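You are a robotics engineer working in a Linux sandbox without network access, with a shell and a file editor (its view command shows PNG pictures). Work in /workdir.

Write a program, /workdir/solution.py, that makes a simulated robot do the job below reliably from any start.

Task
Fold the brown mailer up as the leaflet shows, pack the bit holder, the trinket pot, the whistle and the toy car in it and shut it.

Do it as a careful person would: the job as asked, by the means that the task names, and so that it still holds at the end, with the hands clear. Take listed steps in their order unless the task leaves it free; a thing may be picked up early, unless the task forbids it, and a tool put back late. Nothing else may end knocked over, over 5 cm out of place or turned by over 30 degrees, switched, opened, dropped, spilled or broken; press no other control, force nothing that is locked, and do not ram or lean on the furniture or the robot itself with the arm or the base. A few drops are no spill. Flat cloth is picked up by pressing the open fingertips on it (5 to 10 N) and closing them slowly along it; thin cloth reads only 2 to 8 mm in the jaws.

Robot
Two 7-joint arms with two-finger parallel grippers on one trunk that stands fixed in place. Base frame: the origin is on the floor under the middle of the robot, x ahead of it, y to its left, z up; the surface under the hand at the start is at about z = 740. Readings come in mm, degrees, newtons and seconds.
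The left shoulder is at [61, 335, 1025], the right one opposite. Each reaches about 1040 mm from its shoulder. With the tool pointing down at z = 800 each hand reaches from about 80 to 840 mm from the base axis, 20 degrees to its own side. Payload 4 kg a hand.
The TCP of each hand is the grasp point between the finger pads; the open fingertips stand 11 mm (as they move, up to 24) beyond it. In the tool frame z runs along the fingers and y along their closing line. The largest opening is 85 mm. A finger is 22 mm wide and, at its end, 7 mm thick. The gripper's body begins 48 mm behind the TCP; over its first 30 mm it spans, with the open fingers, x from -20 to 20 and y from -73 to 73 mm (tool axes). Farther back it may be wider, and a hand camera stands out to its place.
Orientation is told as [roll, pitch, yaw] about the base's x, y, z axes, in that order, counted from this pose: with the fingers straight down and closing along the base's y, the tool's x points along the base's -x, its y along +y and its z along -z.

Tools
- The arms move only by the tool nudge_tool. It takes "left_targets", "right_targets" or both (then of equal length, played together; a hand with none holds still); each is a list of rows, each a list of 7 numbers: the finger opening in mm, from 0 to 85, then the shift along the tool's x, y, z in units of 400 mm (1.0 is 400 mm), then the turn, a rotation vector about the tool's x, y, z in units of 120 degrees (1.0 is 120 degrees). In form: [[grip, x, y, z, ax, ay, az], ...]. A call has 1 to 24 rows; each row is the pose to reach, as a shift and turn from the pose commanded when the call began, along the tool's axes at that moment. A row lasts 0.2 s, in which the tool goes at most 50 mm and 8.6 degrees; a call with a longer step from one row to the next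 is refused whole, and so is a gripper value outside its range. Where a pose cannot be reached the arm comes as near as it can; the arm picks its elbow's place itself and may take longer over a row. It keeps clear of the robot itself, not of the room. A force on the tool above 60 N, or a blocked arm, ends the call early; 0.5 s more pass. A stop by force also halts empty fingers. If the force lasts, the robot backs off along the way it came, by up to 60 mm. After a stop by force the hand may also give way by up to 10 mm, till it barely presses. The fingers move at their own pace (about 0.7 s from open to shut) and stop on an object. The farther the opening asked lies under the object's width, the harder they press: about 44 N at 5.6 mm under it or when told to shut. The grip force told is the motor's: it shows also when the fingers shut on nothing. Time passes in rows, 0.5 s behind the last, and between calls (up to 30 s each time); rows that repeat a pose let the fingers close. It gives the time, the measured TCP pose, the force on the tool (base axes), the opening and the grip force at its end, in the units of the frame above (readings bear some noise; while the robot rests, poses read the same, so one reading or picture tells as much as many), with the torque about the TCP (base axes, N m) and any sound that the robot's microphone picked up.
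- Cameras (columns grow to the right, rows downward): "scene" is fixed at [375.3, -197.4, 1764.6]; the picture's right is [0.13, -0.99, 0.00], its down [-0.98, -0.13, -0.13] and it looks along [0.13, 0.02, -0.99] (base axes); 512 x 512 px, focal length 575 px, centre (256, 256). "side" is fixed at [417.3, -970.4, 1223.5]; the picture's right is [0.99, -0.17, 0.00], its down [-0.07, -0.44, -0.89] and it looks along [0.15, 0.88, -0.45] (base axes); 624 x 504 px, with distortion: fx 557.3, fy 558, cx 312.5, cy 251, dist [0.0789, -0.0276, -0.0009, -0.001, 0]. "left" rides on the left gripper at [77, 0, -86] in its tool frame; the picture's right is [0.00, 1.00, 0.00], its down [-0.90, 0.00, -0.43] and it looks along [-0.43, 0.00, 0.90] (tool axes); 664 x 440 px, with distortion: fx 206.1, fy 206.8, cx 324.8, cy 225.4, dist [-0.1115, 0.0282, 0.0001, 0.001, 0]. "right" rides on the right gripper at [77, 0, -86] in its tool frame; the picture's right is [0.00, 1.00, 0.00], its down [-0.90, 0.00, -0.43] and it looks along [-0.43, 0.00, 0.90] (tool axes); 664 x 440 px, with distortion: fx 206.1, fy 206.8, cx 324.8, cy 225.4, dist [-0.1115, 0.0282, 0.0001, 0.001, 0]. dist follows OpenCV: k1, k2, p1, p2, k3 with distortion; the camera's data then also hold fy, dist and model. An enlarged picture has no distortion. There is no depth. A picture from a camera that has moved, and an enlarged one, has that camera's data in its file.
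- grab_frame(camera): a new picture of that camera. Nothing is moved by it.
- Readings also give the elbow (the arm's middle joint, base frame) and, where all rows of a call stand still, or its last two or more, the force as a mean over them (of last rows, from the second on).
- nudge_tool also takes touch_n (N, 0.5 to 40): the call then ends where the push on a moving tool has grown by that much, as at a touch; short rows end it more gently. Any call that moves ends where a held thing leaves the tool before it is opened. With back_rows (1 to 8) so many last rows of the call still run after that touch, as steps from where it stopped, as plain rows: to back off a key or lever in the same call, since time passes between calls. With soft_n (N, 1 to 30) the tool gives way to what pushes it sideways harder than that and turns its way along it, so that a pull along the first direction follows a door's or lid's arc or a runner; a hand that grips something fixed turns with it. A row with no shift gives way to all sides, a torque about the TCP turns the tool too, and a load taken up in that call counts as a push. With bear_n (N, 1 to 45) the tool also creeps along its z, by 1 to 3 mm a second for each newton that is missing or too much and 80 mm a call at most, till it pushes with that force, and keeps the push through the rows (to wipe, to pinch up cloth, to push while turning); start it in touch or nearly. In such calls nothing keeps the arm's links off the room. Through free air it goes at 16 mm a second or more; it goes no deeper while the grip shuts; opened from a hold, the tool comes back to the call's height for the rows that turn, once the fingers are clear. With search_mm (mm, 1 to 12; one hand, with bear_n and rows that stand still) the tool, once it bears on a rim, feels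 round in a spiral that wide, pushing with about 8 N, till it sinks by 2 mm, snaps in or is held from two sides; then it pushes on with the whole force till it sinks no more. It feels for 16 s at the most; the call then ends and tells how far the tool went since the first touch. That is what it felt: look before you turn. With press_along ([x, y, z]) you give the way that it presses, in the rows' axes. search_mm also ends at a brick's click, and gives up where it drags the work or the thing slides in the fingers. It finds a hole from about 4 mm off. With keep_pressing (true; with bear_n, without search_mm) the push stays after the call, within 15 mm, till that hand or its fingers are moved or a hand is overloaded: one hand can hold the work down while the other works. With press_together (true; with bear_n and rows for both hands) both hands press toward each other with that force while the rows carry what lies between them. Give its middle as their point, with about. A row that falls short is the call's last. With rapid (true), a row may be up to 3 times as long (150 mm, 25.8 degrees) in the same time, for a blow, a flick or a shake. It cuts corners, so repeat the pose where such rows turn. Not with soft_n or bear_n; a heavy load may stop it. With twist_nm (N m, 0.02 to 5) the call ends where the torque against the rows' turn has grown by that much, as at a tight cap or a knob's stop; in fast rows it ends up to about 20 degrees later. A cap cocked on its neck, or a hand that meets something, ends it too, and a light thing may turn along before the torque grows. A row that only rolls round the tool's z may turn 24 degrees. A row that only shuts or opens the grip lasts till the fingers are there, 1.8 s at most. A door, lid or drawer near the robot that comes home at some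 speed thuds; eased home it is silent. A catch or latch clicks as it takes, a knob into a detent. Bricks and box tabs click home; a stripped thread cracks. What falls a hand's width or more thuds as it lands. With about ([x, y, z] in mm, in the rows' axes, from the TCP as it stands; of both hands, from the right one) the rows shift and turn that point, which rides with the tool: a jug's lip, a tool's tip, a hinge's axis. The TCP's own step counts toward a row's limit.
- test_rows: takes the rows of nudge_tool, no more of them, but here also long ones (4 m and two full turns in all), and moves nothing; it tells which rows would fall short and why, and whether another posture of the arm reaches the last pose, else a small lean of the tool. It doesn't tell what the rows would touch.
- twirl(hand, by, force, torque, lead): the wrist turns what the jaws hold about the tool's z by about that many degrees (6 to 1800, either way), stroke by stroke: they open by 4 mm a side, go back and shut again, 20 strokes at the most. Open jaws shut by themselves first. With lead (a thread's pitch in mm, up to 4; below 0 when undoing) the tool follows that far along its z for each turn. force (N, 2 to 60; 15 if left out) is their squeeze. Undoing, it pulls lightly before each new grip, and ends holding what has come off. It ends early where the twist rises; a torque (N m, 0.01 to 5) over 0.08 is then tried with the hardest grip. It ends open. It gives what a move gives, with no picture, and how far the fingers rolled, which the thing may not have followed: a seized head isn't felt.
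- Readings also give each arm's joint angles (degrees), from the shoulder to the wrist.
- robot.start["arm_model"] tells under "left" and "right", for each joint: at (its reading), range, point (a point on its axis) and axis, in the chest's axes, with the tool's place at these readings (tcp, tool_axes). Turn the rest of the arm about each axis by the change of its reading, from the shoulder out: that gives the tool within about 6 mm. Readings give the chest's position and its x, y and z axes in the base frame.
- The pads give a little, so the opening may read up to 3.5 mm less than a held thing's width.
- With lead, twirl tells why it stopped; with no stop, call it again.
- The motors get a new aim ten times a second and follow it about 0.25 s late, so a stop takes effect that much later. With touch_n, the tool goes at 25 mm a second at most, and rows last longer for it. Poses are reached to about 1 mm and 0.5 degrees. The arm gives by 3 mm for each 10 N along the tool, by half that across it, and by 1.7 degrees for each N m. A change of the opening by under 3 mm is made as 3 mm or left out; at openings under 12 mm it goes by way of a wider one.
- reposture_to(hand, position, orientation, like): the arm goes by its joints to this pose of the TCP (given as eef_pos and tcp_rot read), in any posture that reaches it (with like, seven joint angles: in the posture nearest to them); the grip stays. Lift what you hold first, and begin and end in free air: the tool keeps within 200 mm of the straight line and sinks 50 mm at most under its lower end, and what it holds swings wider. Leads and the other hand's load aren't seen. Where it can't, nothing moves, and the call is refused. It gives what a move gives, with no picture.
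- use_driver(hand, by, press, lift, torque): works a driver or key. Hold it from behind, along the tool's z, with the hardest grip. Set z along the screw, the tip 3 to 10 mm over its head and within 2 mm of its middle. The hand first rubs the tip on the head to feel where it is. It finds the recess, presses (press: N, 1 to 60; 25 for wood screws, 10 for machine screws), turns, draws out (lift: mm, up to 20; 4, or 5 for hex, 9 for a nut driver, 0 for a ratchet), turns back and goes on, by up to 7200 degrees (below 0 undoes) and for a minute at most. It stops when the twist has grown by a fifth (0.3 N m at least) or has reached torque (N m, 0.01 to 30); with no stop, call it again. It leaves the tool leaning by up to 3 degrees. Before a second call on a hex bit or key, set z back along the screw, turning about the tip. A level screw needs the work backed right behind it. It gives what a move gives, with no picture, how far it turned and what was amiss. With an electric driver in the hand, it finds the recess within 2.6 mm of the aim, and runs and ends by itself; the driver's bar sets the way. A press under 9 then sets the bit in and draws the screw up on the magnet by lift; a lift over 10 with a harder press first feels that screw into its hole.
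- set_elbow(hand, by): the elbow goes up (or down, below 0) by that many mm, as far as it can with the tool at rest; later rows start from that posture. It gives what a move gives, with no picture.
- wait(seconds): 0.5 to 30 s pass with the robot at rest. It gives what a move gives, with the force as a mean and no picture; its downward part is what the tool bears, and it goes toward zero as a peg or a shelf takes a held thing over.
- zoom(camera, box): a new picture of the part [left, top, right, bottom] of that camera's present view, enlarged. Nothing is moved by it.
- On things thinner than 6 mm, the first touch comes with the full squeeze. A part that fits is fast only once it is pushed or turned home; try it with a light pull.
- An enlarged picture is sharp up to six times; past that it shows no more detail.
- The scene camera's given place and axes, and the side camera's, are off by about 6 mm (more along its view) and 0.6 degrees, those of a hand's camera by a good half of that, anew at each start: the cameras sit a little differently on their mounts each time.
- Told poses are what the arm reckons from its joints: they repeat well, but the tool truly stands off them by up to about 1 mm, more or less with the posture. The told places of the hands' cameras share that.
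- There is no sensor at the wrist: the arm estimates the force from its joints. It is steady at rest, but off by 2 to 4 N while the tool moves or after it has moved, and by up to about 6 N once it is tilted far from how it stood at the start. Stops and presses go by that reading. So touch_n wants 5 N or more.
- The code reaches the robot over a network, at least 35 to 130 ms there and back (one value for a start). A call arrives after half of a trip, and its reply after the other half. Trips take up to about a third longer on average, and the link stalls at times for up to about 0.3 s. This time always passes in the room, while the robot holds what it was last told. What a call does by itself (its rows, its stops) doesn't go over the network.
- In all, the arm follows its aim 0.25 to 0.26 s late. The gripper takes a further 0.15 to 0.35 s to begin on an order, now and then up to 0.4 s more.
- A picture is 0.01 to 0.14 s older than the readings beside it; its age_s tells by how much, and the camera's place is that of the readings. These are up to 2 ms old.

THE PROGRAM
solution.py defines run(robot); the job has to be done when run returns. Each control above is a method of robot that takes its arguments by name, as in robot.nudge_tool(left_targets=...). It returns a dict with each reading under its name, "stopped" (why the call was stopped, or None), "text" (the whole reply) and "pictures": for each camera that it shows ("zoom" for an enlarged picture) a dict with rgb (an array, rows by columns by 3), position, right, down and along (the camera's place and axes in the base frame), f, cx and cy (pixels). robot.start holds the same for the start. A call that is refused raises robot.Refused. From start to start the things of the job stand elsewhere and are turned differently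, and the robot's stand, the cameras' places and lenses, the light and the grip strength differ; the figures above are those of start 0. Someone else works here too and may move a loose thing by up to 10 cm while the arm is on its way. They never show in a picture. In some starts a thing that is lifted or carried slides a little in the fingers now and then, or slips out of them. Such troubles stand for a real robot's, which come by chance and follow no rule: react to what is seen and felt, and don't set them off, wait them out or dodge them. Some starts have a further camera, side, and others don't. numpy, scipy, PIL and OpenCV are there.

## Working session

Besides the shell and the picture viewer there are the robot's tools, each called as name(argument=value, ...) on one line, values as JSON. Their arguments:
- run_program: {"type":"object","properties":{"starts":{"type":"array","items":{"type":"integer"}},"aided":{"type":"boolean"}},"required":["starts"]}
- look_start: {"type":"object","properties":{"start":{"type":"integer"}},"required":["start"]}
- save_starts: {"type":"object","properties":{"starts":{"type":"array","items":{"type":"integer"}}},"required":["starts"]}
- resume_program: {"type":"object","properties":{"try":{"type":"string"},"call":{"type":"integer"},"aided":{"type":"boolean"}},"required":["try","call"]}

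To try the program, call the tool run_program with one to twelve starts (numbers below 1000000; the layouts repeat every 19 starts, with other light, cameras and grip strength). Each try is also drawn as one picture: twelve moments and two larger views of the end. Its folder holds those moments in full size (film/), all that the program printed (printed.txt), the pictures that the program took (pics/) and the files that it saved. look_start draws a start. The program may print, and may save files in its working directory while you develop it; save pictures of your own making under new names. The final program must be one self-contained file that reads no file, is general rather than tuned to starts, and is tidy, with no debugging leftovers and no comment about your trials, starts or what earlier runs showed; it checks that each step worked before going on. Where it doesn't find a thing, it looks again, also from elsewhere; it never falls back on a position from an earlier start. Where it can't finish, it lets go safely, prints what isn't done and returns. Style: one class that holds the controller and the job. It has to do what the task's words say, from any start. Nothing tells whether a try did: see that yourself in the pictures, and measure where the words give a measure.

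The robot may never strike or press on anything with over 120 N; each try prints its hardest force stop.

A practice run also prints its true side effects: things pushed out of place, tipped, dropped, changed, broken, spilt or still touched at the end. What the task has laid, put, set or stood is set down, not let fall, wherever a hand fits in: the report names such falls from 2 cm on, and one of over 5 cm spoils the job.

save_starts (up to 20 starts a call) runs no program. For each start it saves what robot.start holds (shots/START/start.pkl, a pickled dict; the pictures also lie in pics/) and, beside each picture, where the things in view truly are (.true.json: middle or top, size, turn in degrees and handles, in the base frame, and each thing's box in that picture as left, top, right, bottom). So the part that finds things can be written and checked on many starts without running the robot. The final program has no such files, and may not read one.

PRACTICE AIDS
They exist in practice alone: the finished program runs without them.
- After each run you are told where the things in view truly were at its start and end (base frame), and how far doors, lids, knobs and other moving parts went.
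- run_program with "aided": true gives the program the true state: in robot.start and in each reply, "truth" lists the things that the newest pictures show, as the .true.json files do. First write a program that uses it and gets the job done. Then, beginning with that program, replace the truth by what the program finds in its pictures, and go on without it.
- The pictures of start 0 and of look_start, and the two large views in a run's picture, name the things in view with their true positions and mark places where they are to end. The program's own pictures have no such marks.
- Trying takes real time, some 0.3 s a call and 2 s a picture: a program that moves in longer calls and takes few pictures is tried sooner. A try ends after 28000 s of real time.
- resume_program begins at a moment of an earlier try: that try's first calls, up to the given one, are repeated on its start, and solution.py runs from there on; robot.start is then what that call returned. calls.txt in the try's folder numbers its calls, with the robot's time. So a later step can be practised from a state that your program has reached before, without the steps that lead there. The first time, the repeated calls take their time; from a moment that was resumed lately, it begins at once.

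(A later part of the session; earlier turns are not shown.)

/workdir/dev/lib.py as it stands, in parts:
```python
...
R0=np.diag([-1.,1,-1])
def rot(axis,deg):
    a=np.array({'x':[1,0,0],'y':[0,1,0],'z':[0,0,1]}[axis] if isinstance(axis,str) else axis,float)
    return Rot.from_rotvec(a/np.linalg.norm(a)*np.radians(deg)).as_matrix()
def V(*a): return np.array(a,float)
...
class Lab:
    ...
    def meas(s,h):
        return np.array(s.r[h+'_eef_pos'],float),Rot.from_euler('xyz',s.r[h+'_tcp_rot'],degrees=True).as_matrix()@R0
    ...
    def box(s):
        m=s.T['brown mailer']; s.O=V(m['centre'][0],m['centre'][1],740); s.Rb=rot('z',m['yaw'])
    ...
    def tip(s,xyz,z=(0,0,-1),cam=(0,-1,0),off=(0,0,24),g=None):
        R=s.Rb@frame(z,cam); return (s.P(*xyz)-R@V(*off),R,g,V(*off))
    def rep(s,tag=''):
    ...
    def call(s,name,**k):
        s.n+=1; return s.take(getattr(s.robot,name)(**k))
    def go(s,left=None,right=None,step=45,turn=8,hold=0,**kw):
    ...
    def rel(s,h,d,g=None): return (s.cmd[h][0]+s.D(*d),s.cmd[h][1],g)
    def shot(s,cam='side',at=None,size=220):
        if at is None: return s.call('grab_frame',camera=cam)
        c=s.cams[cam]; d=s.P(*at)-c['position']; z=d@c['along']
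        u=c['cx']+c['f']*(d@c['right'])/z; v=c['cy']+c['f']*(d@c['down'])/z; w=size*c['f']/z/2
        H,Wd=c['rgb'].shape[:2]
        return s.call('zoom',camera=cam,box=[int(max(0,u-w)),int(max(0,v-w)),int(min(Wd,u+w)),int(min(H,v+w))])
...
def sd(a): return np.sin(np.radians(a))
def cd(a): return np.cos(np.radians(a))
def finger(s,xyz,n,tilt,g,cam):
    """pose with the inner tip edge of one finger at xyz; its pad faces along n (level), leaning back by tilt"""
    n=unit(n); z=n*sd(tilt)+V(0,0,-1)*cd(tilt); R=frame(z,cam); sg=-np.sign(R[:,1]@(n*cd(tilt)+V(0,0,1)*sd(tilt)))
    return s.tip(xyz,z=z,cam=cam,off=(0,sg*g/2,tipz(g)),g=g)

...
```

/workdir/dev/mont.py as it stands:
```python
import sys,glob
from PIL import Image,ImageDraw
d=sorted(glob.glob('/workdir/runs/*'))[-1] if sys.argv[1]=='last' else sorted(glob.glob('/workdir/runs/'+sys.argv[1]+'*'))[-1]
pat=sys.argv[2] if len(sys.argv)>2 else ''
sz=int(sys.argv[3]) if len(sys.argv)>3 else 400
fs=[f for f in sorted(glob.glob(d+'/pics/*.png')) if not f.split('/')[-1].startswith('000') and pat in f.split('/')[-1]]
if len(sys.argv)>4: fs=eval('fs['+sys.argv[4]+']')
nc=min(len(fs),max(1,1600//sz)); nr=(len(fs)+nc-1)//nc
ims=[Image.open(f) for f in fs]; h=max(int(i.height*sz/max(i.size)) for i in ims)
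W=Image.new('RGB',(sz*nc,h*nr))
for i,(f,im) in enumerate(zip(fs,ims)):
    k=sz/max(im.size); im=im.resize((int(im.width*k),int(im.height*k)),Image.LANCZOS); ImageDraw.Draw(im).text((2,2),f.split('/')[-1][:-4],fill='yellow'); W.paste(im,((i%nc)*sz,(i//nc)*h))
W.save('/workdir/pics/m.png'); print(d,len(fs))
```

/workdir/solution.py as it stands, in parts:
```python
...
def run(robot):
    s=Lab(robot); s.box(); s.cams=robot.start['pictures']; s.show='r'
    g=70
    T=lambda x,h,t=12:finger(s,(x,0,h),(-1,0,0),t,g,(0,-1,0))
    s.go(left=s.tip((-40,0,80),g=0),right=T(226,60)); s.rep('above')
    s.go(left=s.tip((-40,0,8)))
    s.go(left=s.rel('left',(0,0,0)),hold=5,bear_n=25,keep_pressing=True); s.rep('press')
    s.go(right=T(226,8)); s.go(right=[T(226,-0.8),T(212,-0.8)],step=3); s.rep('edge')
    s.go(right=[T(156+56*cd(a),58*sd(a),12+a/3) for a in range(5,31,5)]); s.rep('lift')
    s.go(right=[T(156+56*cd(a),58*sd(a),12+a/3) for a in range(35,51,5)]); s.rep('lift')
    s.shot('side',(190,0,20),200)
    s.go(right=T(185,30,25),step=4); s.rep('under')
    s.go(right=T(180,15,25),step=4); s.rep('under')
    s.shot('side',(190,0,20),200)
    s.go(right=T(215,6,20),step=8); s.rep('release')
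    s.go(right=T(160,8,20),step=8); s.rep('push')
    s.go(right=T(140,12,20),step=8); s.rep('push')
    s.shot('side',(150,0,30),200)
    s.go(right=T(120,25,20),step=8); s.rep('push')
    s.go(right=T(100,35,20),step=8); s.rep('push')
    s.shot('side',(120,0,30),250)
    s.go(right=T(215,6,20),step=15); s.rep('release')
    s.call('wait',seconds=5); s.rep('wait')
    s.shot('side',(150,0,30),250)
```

View /workdir/pics/m.png

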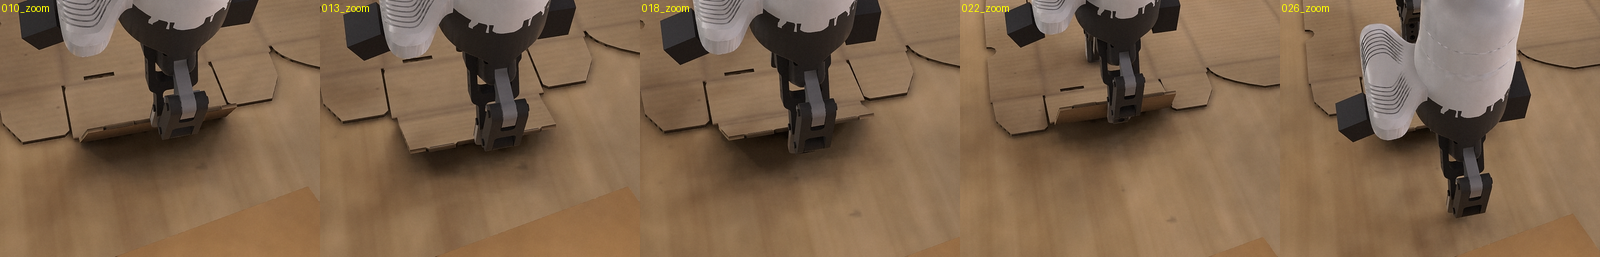

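```bash
cd /workdir; cat > dev/e3.py <<'EOF'
def run(robot):
    s=Lab(robot); s.box(); s.cams=robot.start['pictures']; s.show='r'
    g=40
    T=lambda y,h,t=12:finger(s,(40,y,h),(0,1,0),t,g,(-1,0,0))
    s.go(left=s.tip((40,45,80),g=0,cam=(1,0,0)),right=T(-128,60)); s.rep('above')
    s.go(left=s.tip((40,45,8),cam=(1,0,0)))
    s.go(left=s.rel('left',(0,0,0)),hold=5,bear_n=30,keep_pressing=True); s.rep('press')
    s.go(right=T(-126,8)); s.go(right=[T(-126,-0.8),T(-110,-0.8)],step=3); s.rep('edge')
    for A in (10,20,30,45):
        s.go(right=[T(-61.4-49*cd(a),-0.8+51*sd(a),12) for a in (A-5,A)]); s.rep('lift')
    s.go(right=T(-125,45)); s.rep('release')
    if s.T['brown mailer front wall']['now']<10: return
    s.go(left=s.rel('left',(0,0,30))); s.go(left=s.tip((-65,40,30),cam=(1,0,0))); s.go(left=s.tip((-65,40,5),cam=(1,0,0)))
    s.go(left=s.rel('left',(0,0,0)),hold=5,bear_n=20,keep_pressing=True); s.rep('press')
    g=85
    s.go(right=T(-125,45),hold=2); s.go(right=T(-125,3))
    def Q(a,r=38): return T(-61.4-r*cd(a)-2*sd(a),1.5+r*sd(a)-2*cd(a))
    for A in (60,90,110,130,150,165):
        if A<=90: s.go(right=[Q(a) for a in range(10,A+1,10)]+[Q(A)],hold=1)
        else: s.go(right=[Q(a) for a in range(30,91,15)]+[Q(a,48) for a in range(90,A+1,10)]+[Q(A,48)],hold=1)
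        s.rep(f'to {A}')
        s.go(right=[Q(a,48) for a in range(A,19,-20)]+[Q(10)]); s.rep('back')
        if A==90: s.call('wait',seconds=8); s.rep('wait')
    s.call('wait',seconds=8); s.rep('wait')
    s.shot('side',(40,-70,25),300)
EOF
cat dev/lib.py dev/e3.py > solution.py
```

```text
(no output)
```

run_program(starts=[6], aided=true)

```text
start 6: the program ran to its end; ended at 14 s after 10 calls; force stops 0; side effects: order box is still touched; picture: runs/016_start6/film.png
truly, at the start (base frame, mm): brown mailer middle [388.0, -100.0, 741.0], turned -89.0 degrees; bit holder middle [373.0, 219.0, 753.0], turned -91.0 degrees; brown mailer inside top [392.0, -100.0, 743.0], turned -89.0 degrees; trinket pot middle [471.0, 197.0, 753.0], turned -84.0 degrees; whistle middle [423.0, 237.0, 752.0], turned -99.0 degrees; toy car middle [532.0, 217.0, 754.0], turned -88.0 degrees; brown mailer lid middle [567.0, -97.0, 741.0], turned to -0.0 degrees (shut 90.0, open 0.0); brown mailer back wall middle [478.0, -99.0, 741.0], turned to -0.0 degrees (shut 90.0, open 0.0); brown mailer right lid wing middle [570.0, -206.0, 741.0], turned to 0.0 degrees (shut 90.0, open 0.0); brown mailer right back ear middle [479.0, -221.0, 741.0], turned to 0.0 degrees (shut 90.0, open 0.0); brown mailer tuck flap middle [652.0, -96.0, 741.0], turned to -0.0 degrees (shut 90.0, open 0.0); order tray middle [447.0, 219.0, 746.0], turned -94.0 degrees; brown mailer left lid wing middle [567.0, 11.0, 741.0], turned to 0.0 degrees (shut 90.0, open 0.0); brown mailer right outer wall middle [389.0, -228.0, 741.0], turned to 0.0 degrees (shut 90.0, open 0.0); brown mailer left back ear middle [475.0, 23.0, 741.0], turned to 0.0 degrees (shut 90.0, open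 0.0); brown mailer right wall top middle [390.0, -260.0, 741.0], turned to 0.0 degrees (shut 90.0, open 0.0)
truly, at the end (base frame, mm): brown mailer middle [393.0, -103.0, 741.0], turned -89.0 degrees; bit holder middle [373.0, 219.0, 753.0], turned -91.0 degrees; brown mailer inside top [397.0, -103.0, 743.0], turned -89.0 degrees; trinket pot middle [471.0, 197.0, 753.0], turned -84.0 degrees; whistle middle [423.0, 237.0, 752.0], turned -99.0 degrees; toy car middle [532.0, 217.0, 754.0], turned -88.0 degrees; brown mailer back wall middle [483.0, -102.0, 741.0], turned to 0.0 degrees (shut 90.0, open 0.0); brown mailer front wall middle [302.0, -105.0, 742.0], turned to 0.3 degrees (shut 90.0, open 0.0); brown mailer right back ear middle [484.0, -224.0, 742.0], turned to 0.0 degrees (shut 90.0, open 0.0); brown mailer right outer wall middle [395.0, -231.0, 742.0], turned to 0.4 degrees (shut 90.0, open 0.0); brown mailer right front ear middle [305.0, -227.0, 742.0], turned to 0.9 degrees (shut 90.0, open 0.0); brown mailer right wall top middle [395.0, -263.0, 742.0], turned to -0.0 degrees (shut 90.0, open 0.0); brown mailer lid middle [572.0, -100.0, 742.0], turned to 0.0 degrees (shut 90.0, open 0.0); brown mailer right lid wing middle [575.0, -209.0, 742.0], turned to 0.0 degrees (shut 90.0, open 0.0); brown mailer right inner wall middle [396.0, -295.0, 742.0], turned to -0.0 degrees (shut 90.0, open 0.0); brown mailer left back ear middle [480.0, 20.0, 742.0], turned to 0.0 degrees (shut 90.0, open 0.0)
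truly, parts that move: brown mailer lid turns from 90 (shut) to 0 (open) degrees: -0 at the start, -0 to -0 on the way, 0 at the end; brown mailer back wall turns from 90 (shut) to 0 (open) degrees: -0 at the start, -0 to 0.6 on the way, 0 at the end; brown mailer right lid wing turns from 90 (shut) to 0 (open) degrees: 0 at the start, 0 to 0 on the way, 0 at the end; brown mailer right back ear turns from 90 (shut) to 0 (open) degrees: 0 at the start, 0 to 0 on the way, 0 at the end; brown mailer tuck flap turns from 90 (shut) to 0 (open) degrees: -0 at the start, -0 to -0 on the way, -0 at the end; brown mailer left lid wing turns from 90 (shut) to 0 (open) degrees: 0 at the start, 0 to 0 on the way, 0 at the end; brown mailer right outer wall turns from 90 (shut) to 0 (open) degrees: 0 at the start, 0 to 0.4 on the way, 0.4 at the end; brown mailer left back ear turns from 90 (shut) to 0 (open) degrees: 0 at the start, 0 to 0 on the way, 0 at the end
[1] above box=[388.0, -100.0, 741.0],-89.0,0  | r [39.6, -127.8, 60.3] F=[1, 0, 0] w=40.3
[3] press   | r [39.4, -128.2, 60.5] F=[1, 0, 0] w=40.3
[5] edge box=[391.0, -102.0, 741.0],-89.0,0  | r [41.1, -115.6, 0.5] F=[1, -9, 4] w=41.5
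[6] lift box=[391.0, -103.0, 742.0],-89.0,0 F=6 | r [41.9, -114.8, 7.0] F=[-1, -7, -2] w=41.5
[7] lift box=[392.0, -103.0, 742.0],-89.0,1 B=1 F=12 | r [41.7, -112.9, 15.2] F=[0, -6, -3] w=41.5
[8] lift box=[393.0, -103.0, 741.0],-89.0,0 LFe=1 RFe=1 | r [40.0, -104.6, 24.7] F=[1, 1, 1] w=40.3
[9] lift  RFe=1 | r [40.0, -96.4, 35.1] F=[1, 1, 0] w=40.3
[10] release  RFe=1 | r [39.8, -126.5, 45.8] F=[2, 0, 0] w=40.3
```

```bash
cd /workdir; cat > dev/e3.py <<'EOF'
def run(robot):
    s=Lab(robot); s.box(); s.cams=robot.start['pictures']; s.show='r'
    g=70
    T=lambda x,h,t=12:finger(s,(x,-83,h),(-1,0,0),t,g,(0,-1,0))
    s.go(left=s.tip((-70,-75,80),g=0),right=T(158,60)); s.rep('above')
    s.go(left=s.tip((-70,-75,8)))
    s.go(left=s.rel('left',(0,0,0)),hold=5,bear_n=25,keep_pressing=True); s.rep('press')
    s.go(right=T(158,8)); s.go(right=[T(158,-0.8),T(143,-0.8)],step=3); s.rep('edge')
    s.go(right=[T(95+48*cd(a),-0.8+50*sd(a)) for a in range(5,51,5)]); s.rep('lift')
    s.go(right=T(156,50)); s.rep('release')
    if s.T['brown mailer right front ear']['now']>10:
        s.go(right=T(156,3))
        def Q(a,r=36): return T(95+r*cd(a)+2*sd(a),1.5+r*sd(a)-2*cd(a))
        for A in (70,90,110,130,150,170):
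            if A<=90: s.go(right=[Q(a) for a in range(10,A+1,20)]+[Q(A)])
            else: s.go(right=[Q(a) for a in range(30,91,20)]+[Q(a,45) for a in range(90,A+1,10)]+[Q(A,45)])
            s.rep(f'to {A}')
            if A==110: s.call('wait',seconds=5); s.rep('held')
            s.go(right=[Q(a,45) for a in range(A,19,-30)]+[Q(10)]); s.rep('back')
            if A==110: s.call('wait',seconds=5); s.rep('wait')
        s.call('wait',seconds=5); s.rep('wait')
    s.shot('side',(100,-70,25),200)
EOF
cat dev/lib.py dev/e3.py > solution.py
```

```text
(no output)
```

run_program(starts=[6], aided=true)

```text
start 6: the program ran to its end; ended at 54 s after 24 calls; force stops 2, the hardest at 81 N; side effects: order box front is still touched; order box right front ear is still touched; picture: runs/017_start6/film.png
truly, at the start (base frame, mm): brown mailer middle [388.0, -100.0, 741.0], turned -89.0 degrees; bit holder middle [373.0, 219.0, 753.0], turned -91.0 degrees; brown mailer inside top [392.0, -100.0, 743.0], turned -89.0 degrees; trinket pot middle [471.0, 197.0, 753.0], turned -84.0 degrees; whistle middle [423.0, 237.0, 752.0], turned -99.0 degrees; toy car middle [532.0, 217.0, 754.0], turned -88.0 degrees; brown mailer lid middle [567.0, -97.0, 741.0], turned to -0.0 degrees (shut 90.0, open 0.0); brown mailer back wall middle [478.0, -99.0, 741.0], turned to -0.0 degrees (shut 90.0, open 0.0); brown mailer right lid wing middle [570.0, -206.0, 741.0], turned to 0.0 degrees (shut 90.0, open 0.0); brown mailer right back ear middle [479.0, -221.0, 741.0], turned to 0.0 degrees (shut 90.0, open 0.0); brown mailer tuck flap middle [652.0, -96.0, 741.0], turned to -0.0 degrees (shut 90.0, open 0.0); order tray middle [447.0, 219.0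, 746.0], turned -94.0 degrees; brown mailer left lid wing middle [567.0, 11.0, 741.0], turned to 0.0 degrees (shut 90.0, open 0.0); brown mailer right outer wall middle [389.0, -228.0, 741.0], turned to 0.0 degrees (shut 90.0, open 0.0); brown mailer left back ear middle [475.0, 23.0, 741.0], turned to 0.0 degrees (shut 90.0, open 0.0); brown mailer right wall top middle [390.0, -260.0, 741.0], turned to 0.0 degrees (shut 90.0, open 0.0)
truly, at the end (base frame, mm): brown mailer middle [385.0, -85.0, 742.0], turned -91.0 degrees; bit holder middle [373.0, 219.0, 753.0], turned -91.0 degrees; brown mailer inside top [389.0, -85.0, 743.0], turned -91.0 degrees; trinket pot middle [471.0, 197.0, 753.0], turned -84.0 degrees; whistle middle [423.0, 237.0, 752.0], turned -99.0 degrees; toy car middle [532.0, 217.0, 754.0], turned -88.0 degrees; brown mailer right front ear middle [295.0, -165.0, 766.0], turned to 118.5 degrees (shut 90.0, open 0.0); brown mailer front wall middle [295.0, -84.0, 741.0], turned to 0.0 degrees (shut 90.0, open 0.0); brown mailer left front ear middle [298.0, 39.0, 742.0], turned to 0.0 degrees (shut 90.0, open 0.0); brown mailer left outer wall middle [387.0, 43.0, 742.0], turned to 0.1 degrees (shut 90.0, open 0.0); brown mailer right outer wall middle [383.0, -212.0, 742.0], turned to 0.2 degrees (shut 90.0, open 0.0); brown mailer left wall top middle [388.0, 75.0, 742.0], turned to -0.0 degrees (shut 90.0, open 0.0); brown mailer right wall top middle [383.0, -245.0, 742.0], turned to 0.0 degrees (shut 90.0, open 0.0); brown mailer left inner wall middle [388.0, 107.0, 742.0], turned to -0.0 degrees (shut 90.0, open 0.0); brown mailer right inner wall middle [382.0, -277.0, 742.0], turned to 0.0 degrees (shut 90.0, open 0.0); brown mailer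 left back ear middle [476.0, 36.0, 742.0], turned to 0.0 degrees (shut 90.0, open 0.0)
truly, parts that move: brown mailer lid turns from 90 (shut) to 0 (open) degrees: -0 at the start, -0 to -0 on the way, -0 at the end; brown mailer back wall turns from 90 (shut) to 0 (open) degrees: -0 at the start, -0.1 to -0 on the way, -0.1 at the end; brown mailer right lid wing turns from 90 (shut) to 0 (open) degrees: 0 at the start, 0 to 0 on the way, 0 at the end; brown mailer right back ear turns from 90 (shut) to 0 (open) degrees: 0 at the start, 0 to 0 on the way, 0 at the end; brown mailer tuck flap turns from 90 (shut) to 0 (open) degrees: -0 at the start, -0 to -0 on the way, -0 at the end; brown mailer left lid wing turns from 90 (shut) to 0 (open) degrees: 0 at the start, 0 to 0 on the way, 0 at the end; brown mailer right outer wall turns from 90 (shut) to 0 (open) degrees: 0 at the start, 0 to 0.2 on the way, 0.2 at the end; brown mailer left back ear turns from 90 (shut) to 0 (open) degrees: 0 at the start, 0 to 0 on the way, 0 at the end
[1] above box=[388.0, -100.0, 741.0],-89.0,0  | r [157.7, -83.7, 59.8] F=[2, 0, 0] w=70.4
[3] press box=[388.0, -100.0, 742.0],-89.0,0  | r [157.5, -83.7, 60.3] F=[1, 0, 1] w=70.4
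[5] edge box=[387.0, -100.0, 742.0],-89.0,0  | r [149.7, -84.1, 0.2] F=[14, 2, 2] w=72.8
[6] lift box=[387.0, -100.0, 742.0],-90.0,0 RFe=46 | r [131.6, -85.2, 41.0] F=[13, 0, 9] w=72.8
[7] release  RFe=18 | r [155.7, -84.0, 50.4] F=[0, 0, 1] w=70.4
[9] to 70  RFe=72 | r [109.4, -83.8, 35.0] F=[2, 2, 0] w=70.4
[10] back  RFe=42 | r [131.0, -83.1, 6.4] F=[1, -1, 1] w=70.4
[11] to 90  RFe=87 | r [97.7, -83.1, 37.2] F=[2, 1, 0] w=70.4
[12] back box=[387.0, -101.0, 742.0],-90.0,0 RFe=45 | r [131.4, -83.5, 5.2] F=[0, 2, 0] w=70.4
[13] to 110  RFe=108 | r [81.4, -83.1, 44.7] F=[1, -1, 1] w=70.4
[14] held  RFe=107 | r [81.5, -83.1, 44.7] F=[1, -1, 1] w=70.4
[15] back  RFe=61 | r [131.6, -83.7, 5.1] F=[1, 1, 0] w=70.4
[16] wait  RFe=61 | r [131.4, -83.5, 5.3] F=[0, 1, 0] w=70.4
[17] to 130  RFe=127 | r [67.7, -83.2, 37.4] F=[2, 2, 2] w=70.4
[18] back  RFe=67 | r [130.3, -82.8, 5.9] F=[1, 0, 0] w=70.4
[19] to 150  RFe=135 | r [62.8, -82.3, 33.4] F=[25, -1, 26] w=70.7
[20] back  RFe=72 | r [130.9, -82.9, 5.8] F=[1, 1, 0] w=70.4
[21] to 170 box=[385.0, -92.0, 742.0],-91.0,0 RFe=133 | r [57.8, -81.9, 31.4] F=[3, 2, 1] w=70.1 stops so far: 1, the hardest at 81 N stopped in row 14 (right hand): the force on the tool passed its limit at 81 N (the readings are from after th
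[22] back box=[385.0, -85.0, 742.0],-91.0,0 RFe=123 | r [58.5, -79.7, 30.7] F=[2, 0, 3] w=70.4 stops so far: 2, the hardest at 81 N stopped in row 3 (right hand): the force on the tool passed its limit at 64 N (the readings are from after the
[23] wait  RFe=118 | r [58.9, -79.9, 31.1] F=[2, 1, 1] w=74.4 stops so far: 2, the hardest at 81 N
```

```bash
cd /workdir
cat > dev/e4.py <<'EOF'
def run(robot):
    s=Lab(robot); s.box(); s.cams=robot.start['pictures']; s.show='r'
    c=s.cams['side']; print(c['position'])
    p=V(430,-420,930)
    for yaw,g in ((0,85),(-90,85),(-90,0),(-180,40)):
        s.go(right=(p,rot('z',yaw)@R0,g),hold=3); print(s.meas('right'))
        q=s.Rb.T@(p+V(0,0,90)-s.O); s.shot('side',q,330)
    s.go(right=(p,R0@rot('z',90),40))
    s.go(right=(p,R0,40))
    g=40
    T=lambda x,h,t=12:finger(s,(x,-83,h),(-1,0,0),t,g,(0,-1,0))
    s.go(left=s.tip((-70,-75,80),g=0),right=T(158,60)); s.rep('above')
    s.go(left=s.tip((-70,-75,8)))
    s.go(left=s.rel('left',(0,0,0)),hold=5,bear_n=25,keep_pressing=True); s.rep('press')
    s.go(right=T(158,8)); s.go(right=[T(158,-0.8),T(143,-0.8)],step=3); s.rep('edge')
    s.go(right=[T(95+48*cd(a),-0.8+50*sd(a)) for a in range(5,51,5)]); s.rep('lift')
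    s.go(right=T(156,50)); s.rep('release')
    s.go(right=T(156,3))
    def Q(a,r=40): return T(95+r*cd(a)+2*sd(a),1.5+r*sd(a)-2*cd(a))
    for A,w in ((100,0),(100,0),(100,15),(100,0),(130,0),(130,0),(130,10)):
        s.go(right=[Q(a) for a in range(20,A+1,10)]); s.rep(f'to {A}')
        if w: s.call('wait',seconds=w); s.rep('held')
        s.go(right=[Q(a) for a in range(A,19,-10)]); s.rep('back')
    s.call('wait',seconds=15); s.rep('wait')
EOF
cat dev/lib.py dev/e4.py > solution.py
```

```text
(no output)
```

run_program(starts=[11], aided=true)

```text
start 11: the program ran to its end; ended at 114 s after 35 calls; force stops 0; side effects: order box front is still touched; picture: runs/018_start11/film.png
truly, at the start (base frame, mm): brown mailer middle [428.0, -128.0, 741.0], turned -88.0 degrees; bit holder middle [482.0, 169.0, 753.0], turned -90.0 degrees; brown mailer inside top [432.0, -128.0, 743.0], turned -88.0 degrees; trinket pot middle [580.0, 148.0, 753.0], turned -83.0 degrees; whistle middle [531.0, 188.0, 752.0], turned -98.0 degrees; toy car middle [641.0, 170.0, 754.0], turned -87.0 degrees; order tray middle [556.0, 170.0, 746.0], turned -93.0 degrees; brown mailer right back ear middle [522.0, -246.0, 741.0], turned to 0.0 degrees (shut 90.0, open 0.0); brown mailer right outer wall middle [433.0, -255.0, 741.0], turned to 0.0 degrees (shut 90.0, open 0.0); brown mailer right wall top middle [435.0, -287.0, 741.0], turned to 0.0 degrees (shut 90.0, open 0.0); brown mailer back wall middle [518.0, -124.0, 741.0], turned to -0.0 degrees (shut 90.0, open 0.0); brown mailer right inner wall middle [436.0, -319.0, 741.0], turned to 0.0 degrees (shut 90.0, open 0.0); brown mailer right lid wing middle [613.0, -228.0, 741.0], turned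 to 0.0 degrees (shut 90.0, open 0.0); brown mailer left inner wall middle [419.0, 64.0, 741.0], turned to 0.0 degrees (shut 90.0, open 0.0); brown mailer lid middle [607.0, -120.0, 741.0], turned to -0.0 degrees (shut 90.0, open 0.0); brown mailer right front ear middle [344.0, -254.0, 741.0], turned to 0.0 degrees (shut 90.0, open 0.0)
truly, at the end (base frame, mm): brown mailer middle [428.0, -129.0, 742.0], turned -88.0 degrees; bit holder middle [482.0, 169.0, 753.0], turned -90.0 degrees; brown mailer inside top [432.0, -128.0, 743.0], turned -88.0 degrees; trinket pot middle [580.0, 148.0, 753.0], turned -83.0 degrees; whistle middle [531.0, 188.0, 752.0], turned -98.0 degrees; toy car middle [641.0, 170.0, 754.0], turned -87.0 degrees; brown mailer right front ear middle [343.0, -234.0, 768.0], turned to 75.5 degrees (shut 90.0, open 0.0); brown mailer left front ear middle [334.0, -10.0, 742.0], turned to 0.1 degrees (shut 90.0, open 0.0); brown mailer front wall middle [338.0, -132.0, 741.0], turned to -0.1 degrees (shut 90.0, open 0.0); brown mailer right outer wall middle [433.0, -256.0, 742.0], turned to -0.0 degrees (shut 90.0, open 0.0); brown mailer left outer wall middle [423.0, -1.0, 742.0], turned to 0.0 degrees (shut 90.0, open 0.0); brown mailer right wall top middle [434.0, -288.0, 742.0], turned to -0.0 degrees (shut 90.0, open 0.0); brown mailer right inner wall middle [436.0, -320.0, 742.0], turned to -0.0 degrees (shut 90.0, open 0.0); brown mailer left wall top middle [421.0, 31.0, 742.0], turned to -0.0 degrees (shut 90.0, open 0.0); brown mailer left inner wall middle [420.0, 63.0, 742.0], turned to -0.0 degrees (shut 90.0, open 0.0); brown mailer left back ear middle [512.0, -3.0, 742.0], turned to 0.0 degrees (shut 90.0, open 0.0)
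truly, parts that move: brown mailer right back ear turns from 90 (shut) to 0 (open) degrees: 0 at the start, 0 to 0 on the way, 0 at the end; brown mailer right outer wall turns from 90 (shut) to 0 (open) degrees: 0 at the start, 0 to 0 on the way, -0 at the end; brown mailer right wall top turns from 90 (shut) to 0 (open) degrees: 0 at the start, 0 to 0 on the way, -0 at the end; brown mailer back wall turns from 90 (shut) to 0 (open) degrees: -0 at the start, -0 to -0 on the way, -0 at the end; brown mailer right inner wall turns from 90 (shut) to 0 (open) degrees: 0 at the start, 0 to 0 on the way, -0 at the end; brown mailer right lid wing turns from 90 (shut) to 0 (open) degrees: 0 at the start, 0 to 0 on the way, 0 at the end; brown mailer left inner wall turns from 90 (shut) to 0 (open) degrees: 0 at the start, 0 to 0 on the way, -0 at the end; brown mailer lid turns from 90 (shut) to 0 (open) degrees: -0 at the start, -0 to -0 on the way, -0 at the end
[   27.9 -1062.2  1414.2]
(array([ 430.1, -420.2,  929.9]), array([[-0.99999848,  0.        ,  0.00174533],
       [ 0.        ,  1.        ,  0.        ],
       [-0.00174533,  0.        , -0.99999848]]))
(array([ 430.2, -420.2,  929.7]), array([[-3.49064610e-03,  9.99993908e-01,  6.09233293e-06],
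       [ 9.99992385e-01,  3.49065142e-03, -1.74531773e-03],
       [-1.74532837e-03,  1.08420217e-19, -9.99998477e-01]]))
(array([ 430.1, -420.2,  929.7]), array([[-0.00349065,  0.9999924 , -0.00173923],
       [ 0.99999238,  0.0034876 , -0.00175141],
       [-0.00174533, -0.00174533, -0.99999695]]))
(array([ 429.7, -420.2,  929.5]), array([[ 9.99998477e-01,  1.74532571e-03, -3.04617110e-06],
       [ 1.74532837e-03, -9.99996954e-01,  1.74532571e-03],
       [ 0.00000000e+00, -1.74532837e-03, -9.99998477e-01]]))
[11] above box=[428.0, -128.0, 741.0],-88.0,0  | r [158.1, -83.4, 60.3] F=[3, 1, 1] w=40.0
[13] press box=[428.0, -128.0, 742.0],-88.0,0  | r [158.0, -83.7, 60.5] F=[2, 1, 0] w=40.0
[15] edge   | r [150.5, -83.5, 0.7] F=[15, 0, 3] w=42.9
[16] lift  RFe=46 | r [132.7, -84.3, 41.7] F=[14, 1, 12] w=42.9
[17] release  RFe=18 | r [155.4, -83.8, 49.9] F=[2, -1, 0] w=40.0
[19] to 100  RFe=98 | r [90.2, -83.1, 41.7] F=[-1, -1, -1] w=40.0
[20] back  RFe=49 | r [133.4, -83.9, 13.4] F=[1, 3, 2] w=40.0
[21] to 100  RFe=99 | r [90.2, -83.1, 41.4] F=[0, 2, 0] w=40.0
[22] back  RFe=51 | r [133.5, -83.7, 13.1] F=[0, -1, 3] w=40.0
[23] to 100  RFe=98 | r [90.3, -83.1, 41.8] F=[2, 3, 1] w=40.0
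[24] held  RFe=98 | r [90.5, -83.0, 41.7] F=[2, 3, 2] w=40.0
[25] back  RFe=57 | r [132.8, -83.6, 13.3] F=[0, 2, 1] w=40.0
[26] to 100  RFe=99 | r [89.8, -83.2, 41.6] F=[2, 0, 1] w=40.0
[27] back  RFe=57 | r [133.1, -83.7, 13.6] F=[0, 2, 2] w=40.0
[28] to 130  RFe=128 | r [71.0, -83.4, 33.9] F=[3, 1, 2] w=40.0
[29] back  RFe=65 | r [133.4, -82.3, 13.7] F=[0, 1, 2] w=40.0
[30] to 130  RFe=128 | r [71.0, -83.0, 33.8] F=[3, 2, 3] w=40.0
[31] back  RFe=68 | r [133.1, -83.7, 13.2] F=[-2, 1, 1] w=40.0
[32] to 130  RFe=128 | r [71.5, -83.0, 33.2] F=[1, 1, 4] w=40.0
[33] held  RFe=128 | r [71.5, -82.7, 33.4] F=[1, 1, 4] w=40.0
[34] back box=[428.0, -129.0, 742.0],-88.0,0 RFe=76 | r [133.9, -82.9, 13.3] F=[0, 0, 2] w=40.0
[35] wait  RFe=76 | r [133.8, -83.1, 13.5] F=[1, 1, 1] w=40.0
```

```bash
cd /workdir; python3 dev/mont.py last zoom 400
```

```text
/workdir/runs/018_start11 4
```

View /workdir/pics/m.png

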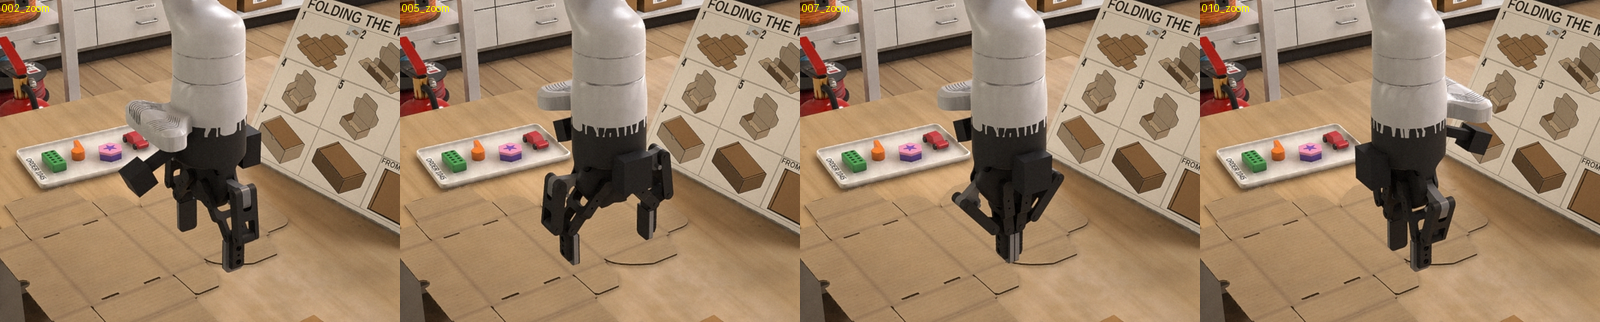

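```bash
cd /workdir && cat dev/lib.py && ls dev runs && cat dev/mont.py
```

```text
import numpy as np
from scipy.spatial.transform import Rotation as Rot
R0=np.diag([-1.,1,-1])
def rot(axis,deg):
    a=np.array({'x':[1,0,0],'y':[0,1,0],'z':[0,0,1]}[axis] if isinstance(axis,str) else axis,float)
    return Rot.from_rotvec(a/np.linalg.norm(a)*np.radians(deg)).as_matrix()
def V(*a): return np.array(a,float)
def unit(a): a=np.array(a,float); return a/np.linalg.norm(a)
def frame(z,cam):
    z=unit(z); x=np.array(cam,float); x=unit(x-z*(x@z)); return np.column_stack([x,np.cross(z,x),z])
SH={'back wall':'B','front wall':'F','left back ear':'LBe','right back ear':'RBe','left front ear':'LFe','right front ear':'RFe','lid':'lid','tuck flap':'tuck','left lid wing':'Lw','right lid wing':'Rw','left outer wall':'Lo','left wall top':'Lt','left inner wall':'Li','right outer wall':'Ro','right wall top':'Rt','right inner wall':'Ri'}
class Lab:
    def __init__(s,robot):
        s.robot=robot; s.r=robot.start; s.T={}; s.n=0; s.show='lr'; s.off={'left':V(0,0,24),'right':V(0,0,24)}; s.lastbox=None
        s.take(robot.start)
        s.cmd={h:s.meas(h) for h in('left','right')}
        s.grip={h:(0 if s.r[h+'_width']<2 else round(s.r[h+'_width'])) for h in('left','right')}
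        for h in s.grip: s.grip[h]=min(85,s.grip[h])
    def take(s,r):
        if 'left_eef_pos' in r: s.r=r
        t=r.get('truth')
        if t is not None:
            if isinstance(t,dict): t=t.get('things',t)
            s.seen={x['name']:x for x in t}; s.T.update(s.seen)
        return r
    def meas(s,h):
        return np.array(s.r[h+'_eef_pos'],float),Rot.from_euler('xyz',s.r[h+'_tcp_rot'],degrees=True).as_matrix()@R0
    def force(s,h): return np.array(s.r[h+'_contact_force'],float)
    def box(s):
        m=s.T['brown mailer']; s.O=V(m['centre'][0],m['centre'][1],740); s.Rb=rot('z',m['yaw'])
    def P(s,x,y,z): return s.O+s.Rb@V(x,y,z)
    def D(s,x,y,z): return s.Rb@V(x,y,z)
    def tip(s,xyz,z=(0,0,-1),cam=(0,-1,0),off=(0,0,24),g=None):
        R=s.Rb@frame(z,cam); return (s.P(*xyz)-R@V(*off),R,g,V(*off))
    def rep(s,tag=''):
        m=s.seen.get('brown mailer',{})
        a=' '.join(f"{v}={s.seen['brown mailer '+k]['now']:.0f}" for k,v in SH.items() if 'brown mailer '+k in s.seen and abs(s.seen['brown mailer '+k]['now'])>0.4)
        b=f"box={m.get('centre')},{m.get('yaw')},{m.get('tilt')}"; o=f"[{s.n}] {tag} {b if b!=s.lastbox else ''} {a}"; s.lastbox=b
        for h in('left','right'):
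            if h[0] not in s.show: continue
            p,R=s.meas(h); o+=f" | {h[0]} {np.round(s.Rb.T@(p+R@s.off[h]-s.O),1).tolist()} F={np.round(s.Rb.T@s.force(h)).astype(int).tolist()} w={s.r[h+'_width']}"
        ex=[l[:110] for l in s.r['text'].split('\n') if not l.startswith(('left','right','chest','time_s'))]
        print(o,*ex)
    def call(s,name,**k):
        s.n+=1; return s.take(getattr(s.robot,name)(**k))
    def go(s,left=None,right=None,step=45,turn=8,hold=0,**kw):
        W={h:([w] if isinstance(w,tuple) else w) for h,w in(('left',left),('right',right)) if w is not None}
        for h in W:
            if len(W[h][-1])>3: s.off[h]=W[h][-1][3]
        n=max(len(w) for w in W.values()); rows={h:[] for h in W}
        cur={h:(*s.cmd[h],s.grip[h]) for h in W}
        for i in range(n):
            nx={}
            for h in W:
                w=W[h][min(i,len(W[h])-1)]; nx[h]=(w[0],w[1],cur[h][2] if len(w)<3 or w[2] is None else w[2])
            k=max(1,*[int(np.ceil(max(np.linalg.norm(nx[h][0]-cur[h][0])/step,np.degrees(Rot.from_matrix(cur[h][1].T@nx[h][1]).magnitude())/turn)-1e-6)) for h in W])
            for h in W:
                rv=Rot.from_matrix(cur[h][1].T@nx[h][1]).as_rotvec()
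                for j in range(1,k+1):
                    f=j/k; rows[h].append((cur[h][0]*(1-f)+nx[h][0]*f,cur[h][1]@Rot.from_rotvec(rv*f).as_matrix(),nx[h][2]))
            cur=nx
        for h in W: rows[h]+=[rows[h][-1]]*hold
        N=len(next(iter(rows.values()))); per=int(np.ceil(N/np.ceil(N/21)))
        for a in range(0,N,per):
            arg={}
            for h in W:
                p,R=s.cmd[h]
                arg[h+'_targets']=[[float(g),*(R.T@(q-p)/400).tolist(),*(Rot.from_matrix(R.T@Q).as_rotvec(degrees=True)/120).tolist()] for q,Q,g in rows[h][a:a+per]]
            r=s.call('nudge_tool',**arg,**kw); short=[l for l in r['text'].split('\n') if 'out of reach' in l or 'short by' in l]
            for h in W:
                q,Q,g=rows[h][a:a+per][-1]; s.cmd[h]=(q,Q); s.grip[h]=g
                if r['stopped'] or short or 'bear_n' in kw or 'soft_n' in kw: s.cmd[h]=s.meas(h)
            if short: print('SHORT',s.n,short); raise SystemExit
            if r['stopped']: break
        return r
    def rel(s,h,d,g=None): return (s.cmd[h][0]+s.D(*d),s.cmd[h][1],g)
    def shot(s,cam='side',at=None,size=220):
        if at is None: return s.call('grab_frame',camera=cam)
        c=s.cams[cam]; d=s.P(*at)-c['position']; z=d@c['along']
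        u=c['cx']+c['f']*(d@c['right'])/z; v=c['cy']+c['f']*(d@c['down'])/z; w=size*c['f']/z/2
        H,Wd=c['rgb'].shape[:2]
        return s.call('zoom',camera=cam,box=[int(max(0,u-w)),int(max(0,v-w)),int(min(Wd,u+w)),int(min(H,v+w))])
def tipz(g): return float(np.sqrt(57.15**2-(g/2-5.9)**2)-32.85)
def sd(a): return np.sin(np.radians(a))
def cd(a): return np.cos(np.radians(a))
def finger(s,xyz,n,tilt,g,cam):
    """pose with the inner tip edge of one finger at xyz; its pad faces along n (level), leaning back by tilt"""
    n=unit(n); z=n*sd(tilt)+V(0,0,-1)*cd(tilt); R=frame(z,cam); sg=-np.sign(R[:,1]@(n*cd(tilt)+V(0,0,1)*sd(tilt)))
    return s.tip(xyz,z=z,cam=cam,off=(0,sg*g/2,tipz(g)),g=g)

def st(s,h='right'):
    p,R=s.meas(h); q=s.Rb.T@(p+R@s.off[h]-s.O); F=s.Rb.T@s.force(h)
    return f"({q[0]:.1f},{q[1]:.1f},{q[2]:.1f}|{F[0]:.0f},{F[1]:.0f},{F[2]:.0f})"
dev:
e1.py
e2.py
e3.py
e4.py
lib.py
mont.py

runs:
002_start5
003_start6
004_start6
005_start6
006_start6
007_start6
008_start5
009_start6
010_start6
011_start6
012_start6
013_start6
014_start6
015_start6
016_start6
017_start6
018_start11
import sys,glob
from PIL import Image,ImageDraw
d=sorted(glob.glob('/workdir/runs/*'))[-1] if sys.argv[1]=='last' else sorted(glob.glob('/workdir/runs/'+sys.argv[1]+'*'))[-1]
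pat=sys.argv[2] if len(sys.argv)>2 else ''
sz=int(sys.argv[3]) if len(sys.argv)>3 else 400
fs=[f for f in sorted(glob.glob(d+'/pics/*.png')) if not f.split('/')[-1].startswith('000') and pat in f.split('/')[-1]]
if len(sys.argv)>4: fs=eval('fs['+sys.argv[4]+']')
nc=min(len(fs),max(1,1600//sz)); nr=(len(fs)+nc-1)//nc
ims=[Image.open(f) for f in fs]; h=max(int(i.height*sz/max(i.size)) for i in ims)
W=Image.new('RGB',(sz*nc,h*nr))
for i,(f,im) in enumerate(zip(fs,ims)):
    k=sz/max(im.size); im=im.resize((int(im.width*k),int(im.height*k)),Image.LANCZOS); ImageDraw.Draw(im).text((2,2),f.split('/')[-1][:-4],fill='yellow'); W.paste(im,((i%nc)*sz,(i//nc)*h))
W.save('/workdir/pics/m.png'); print(d,len(fs))
```

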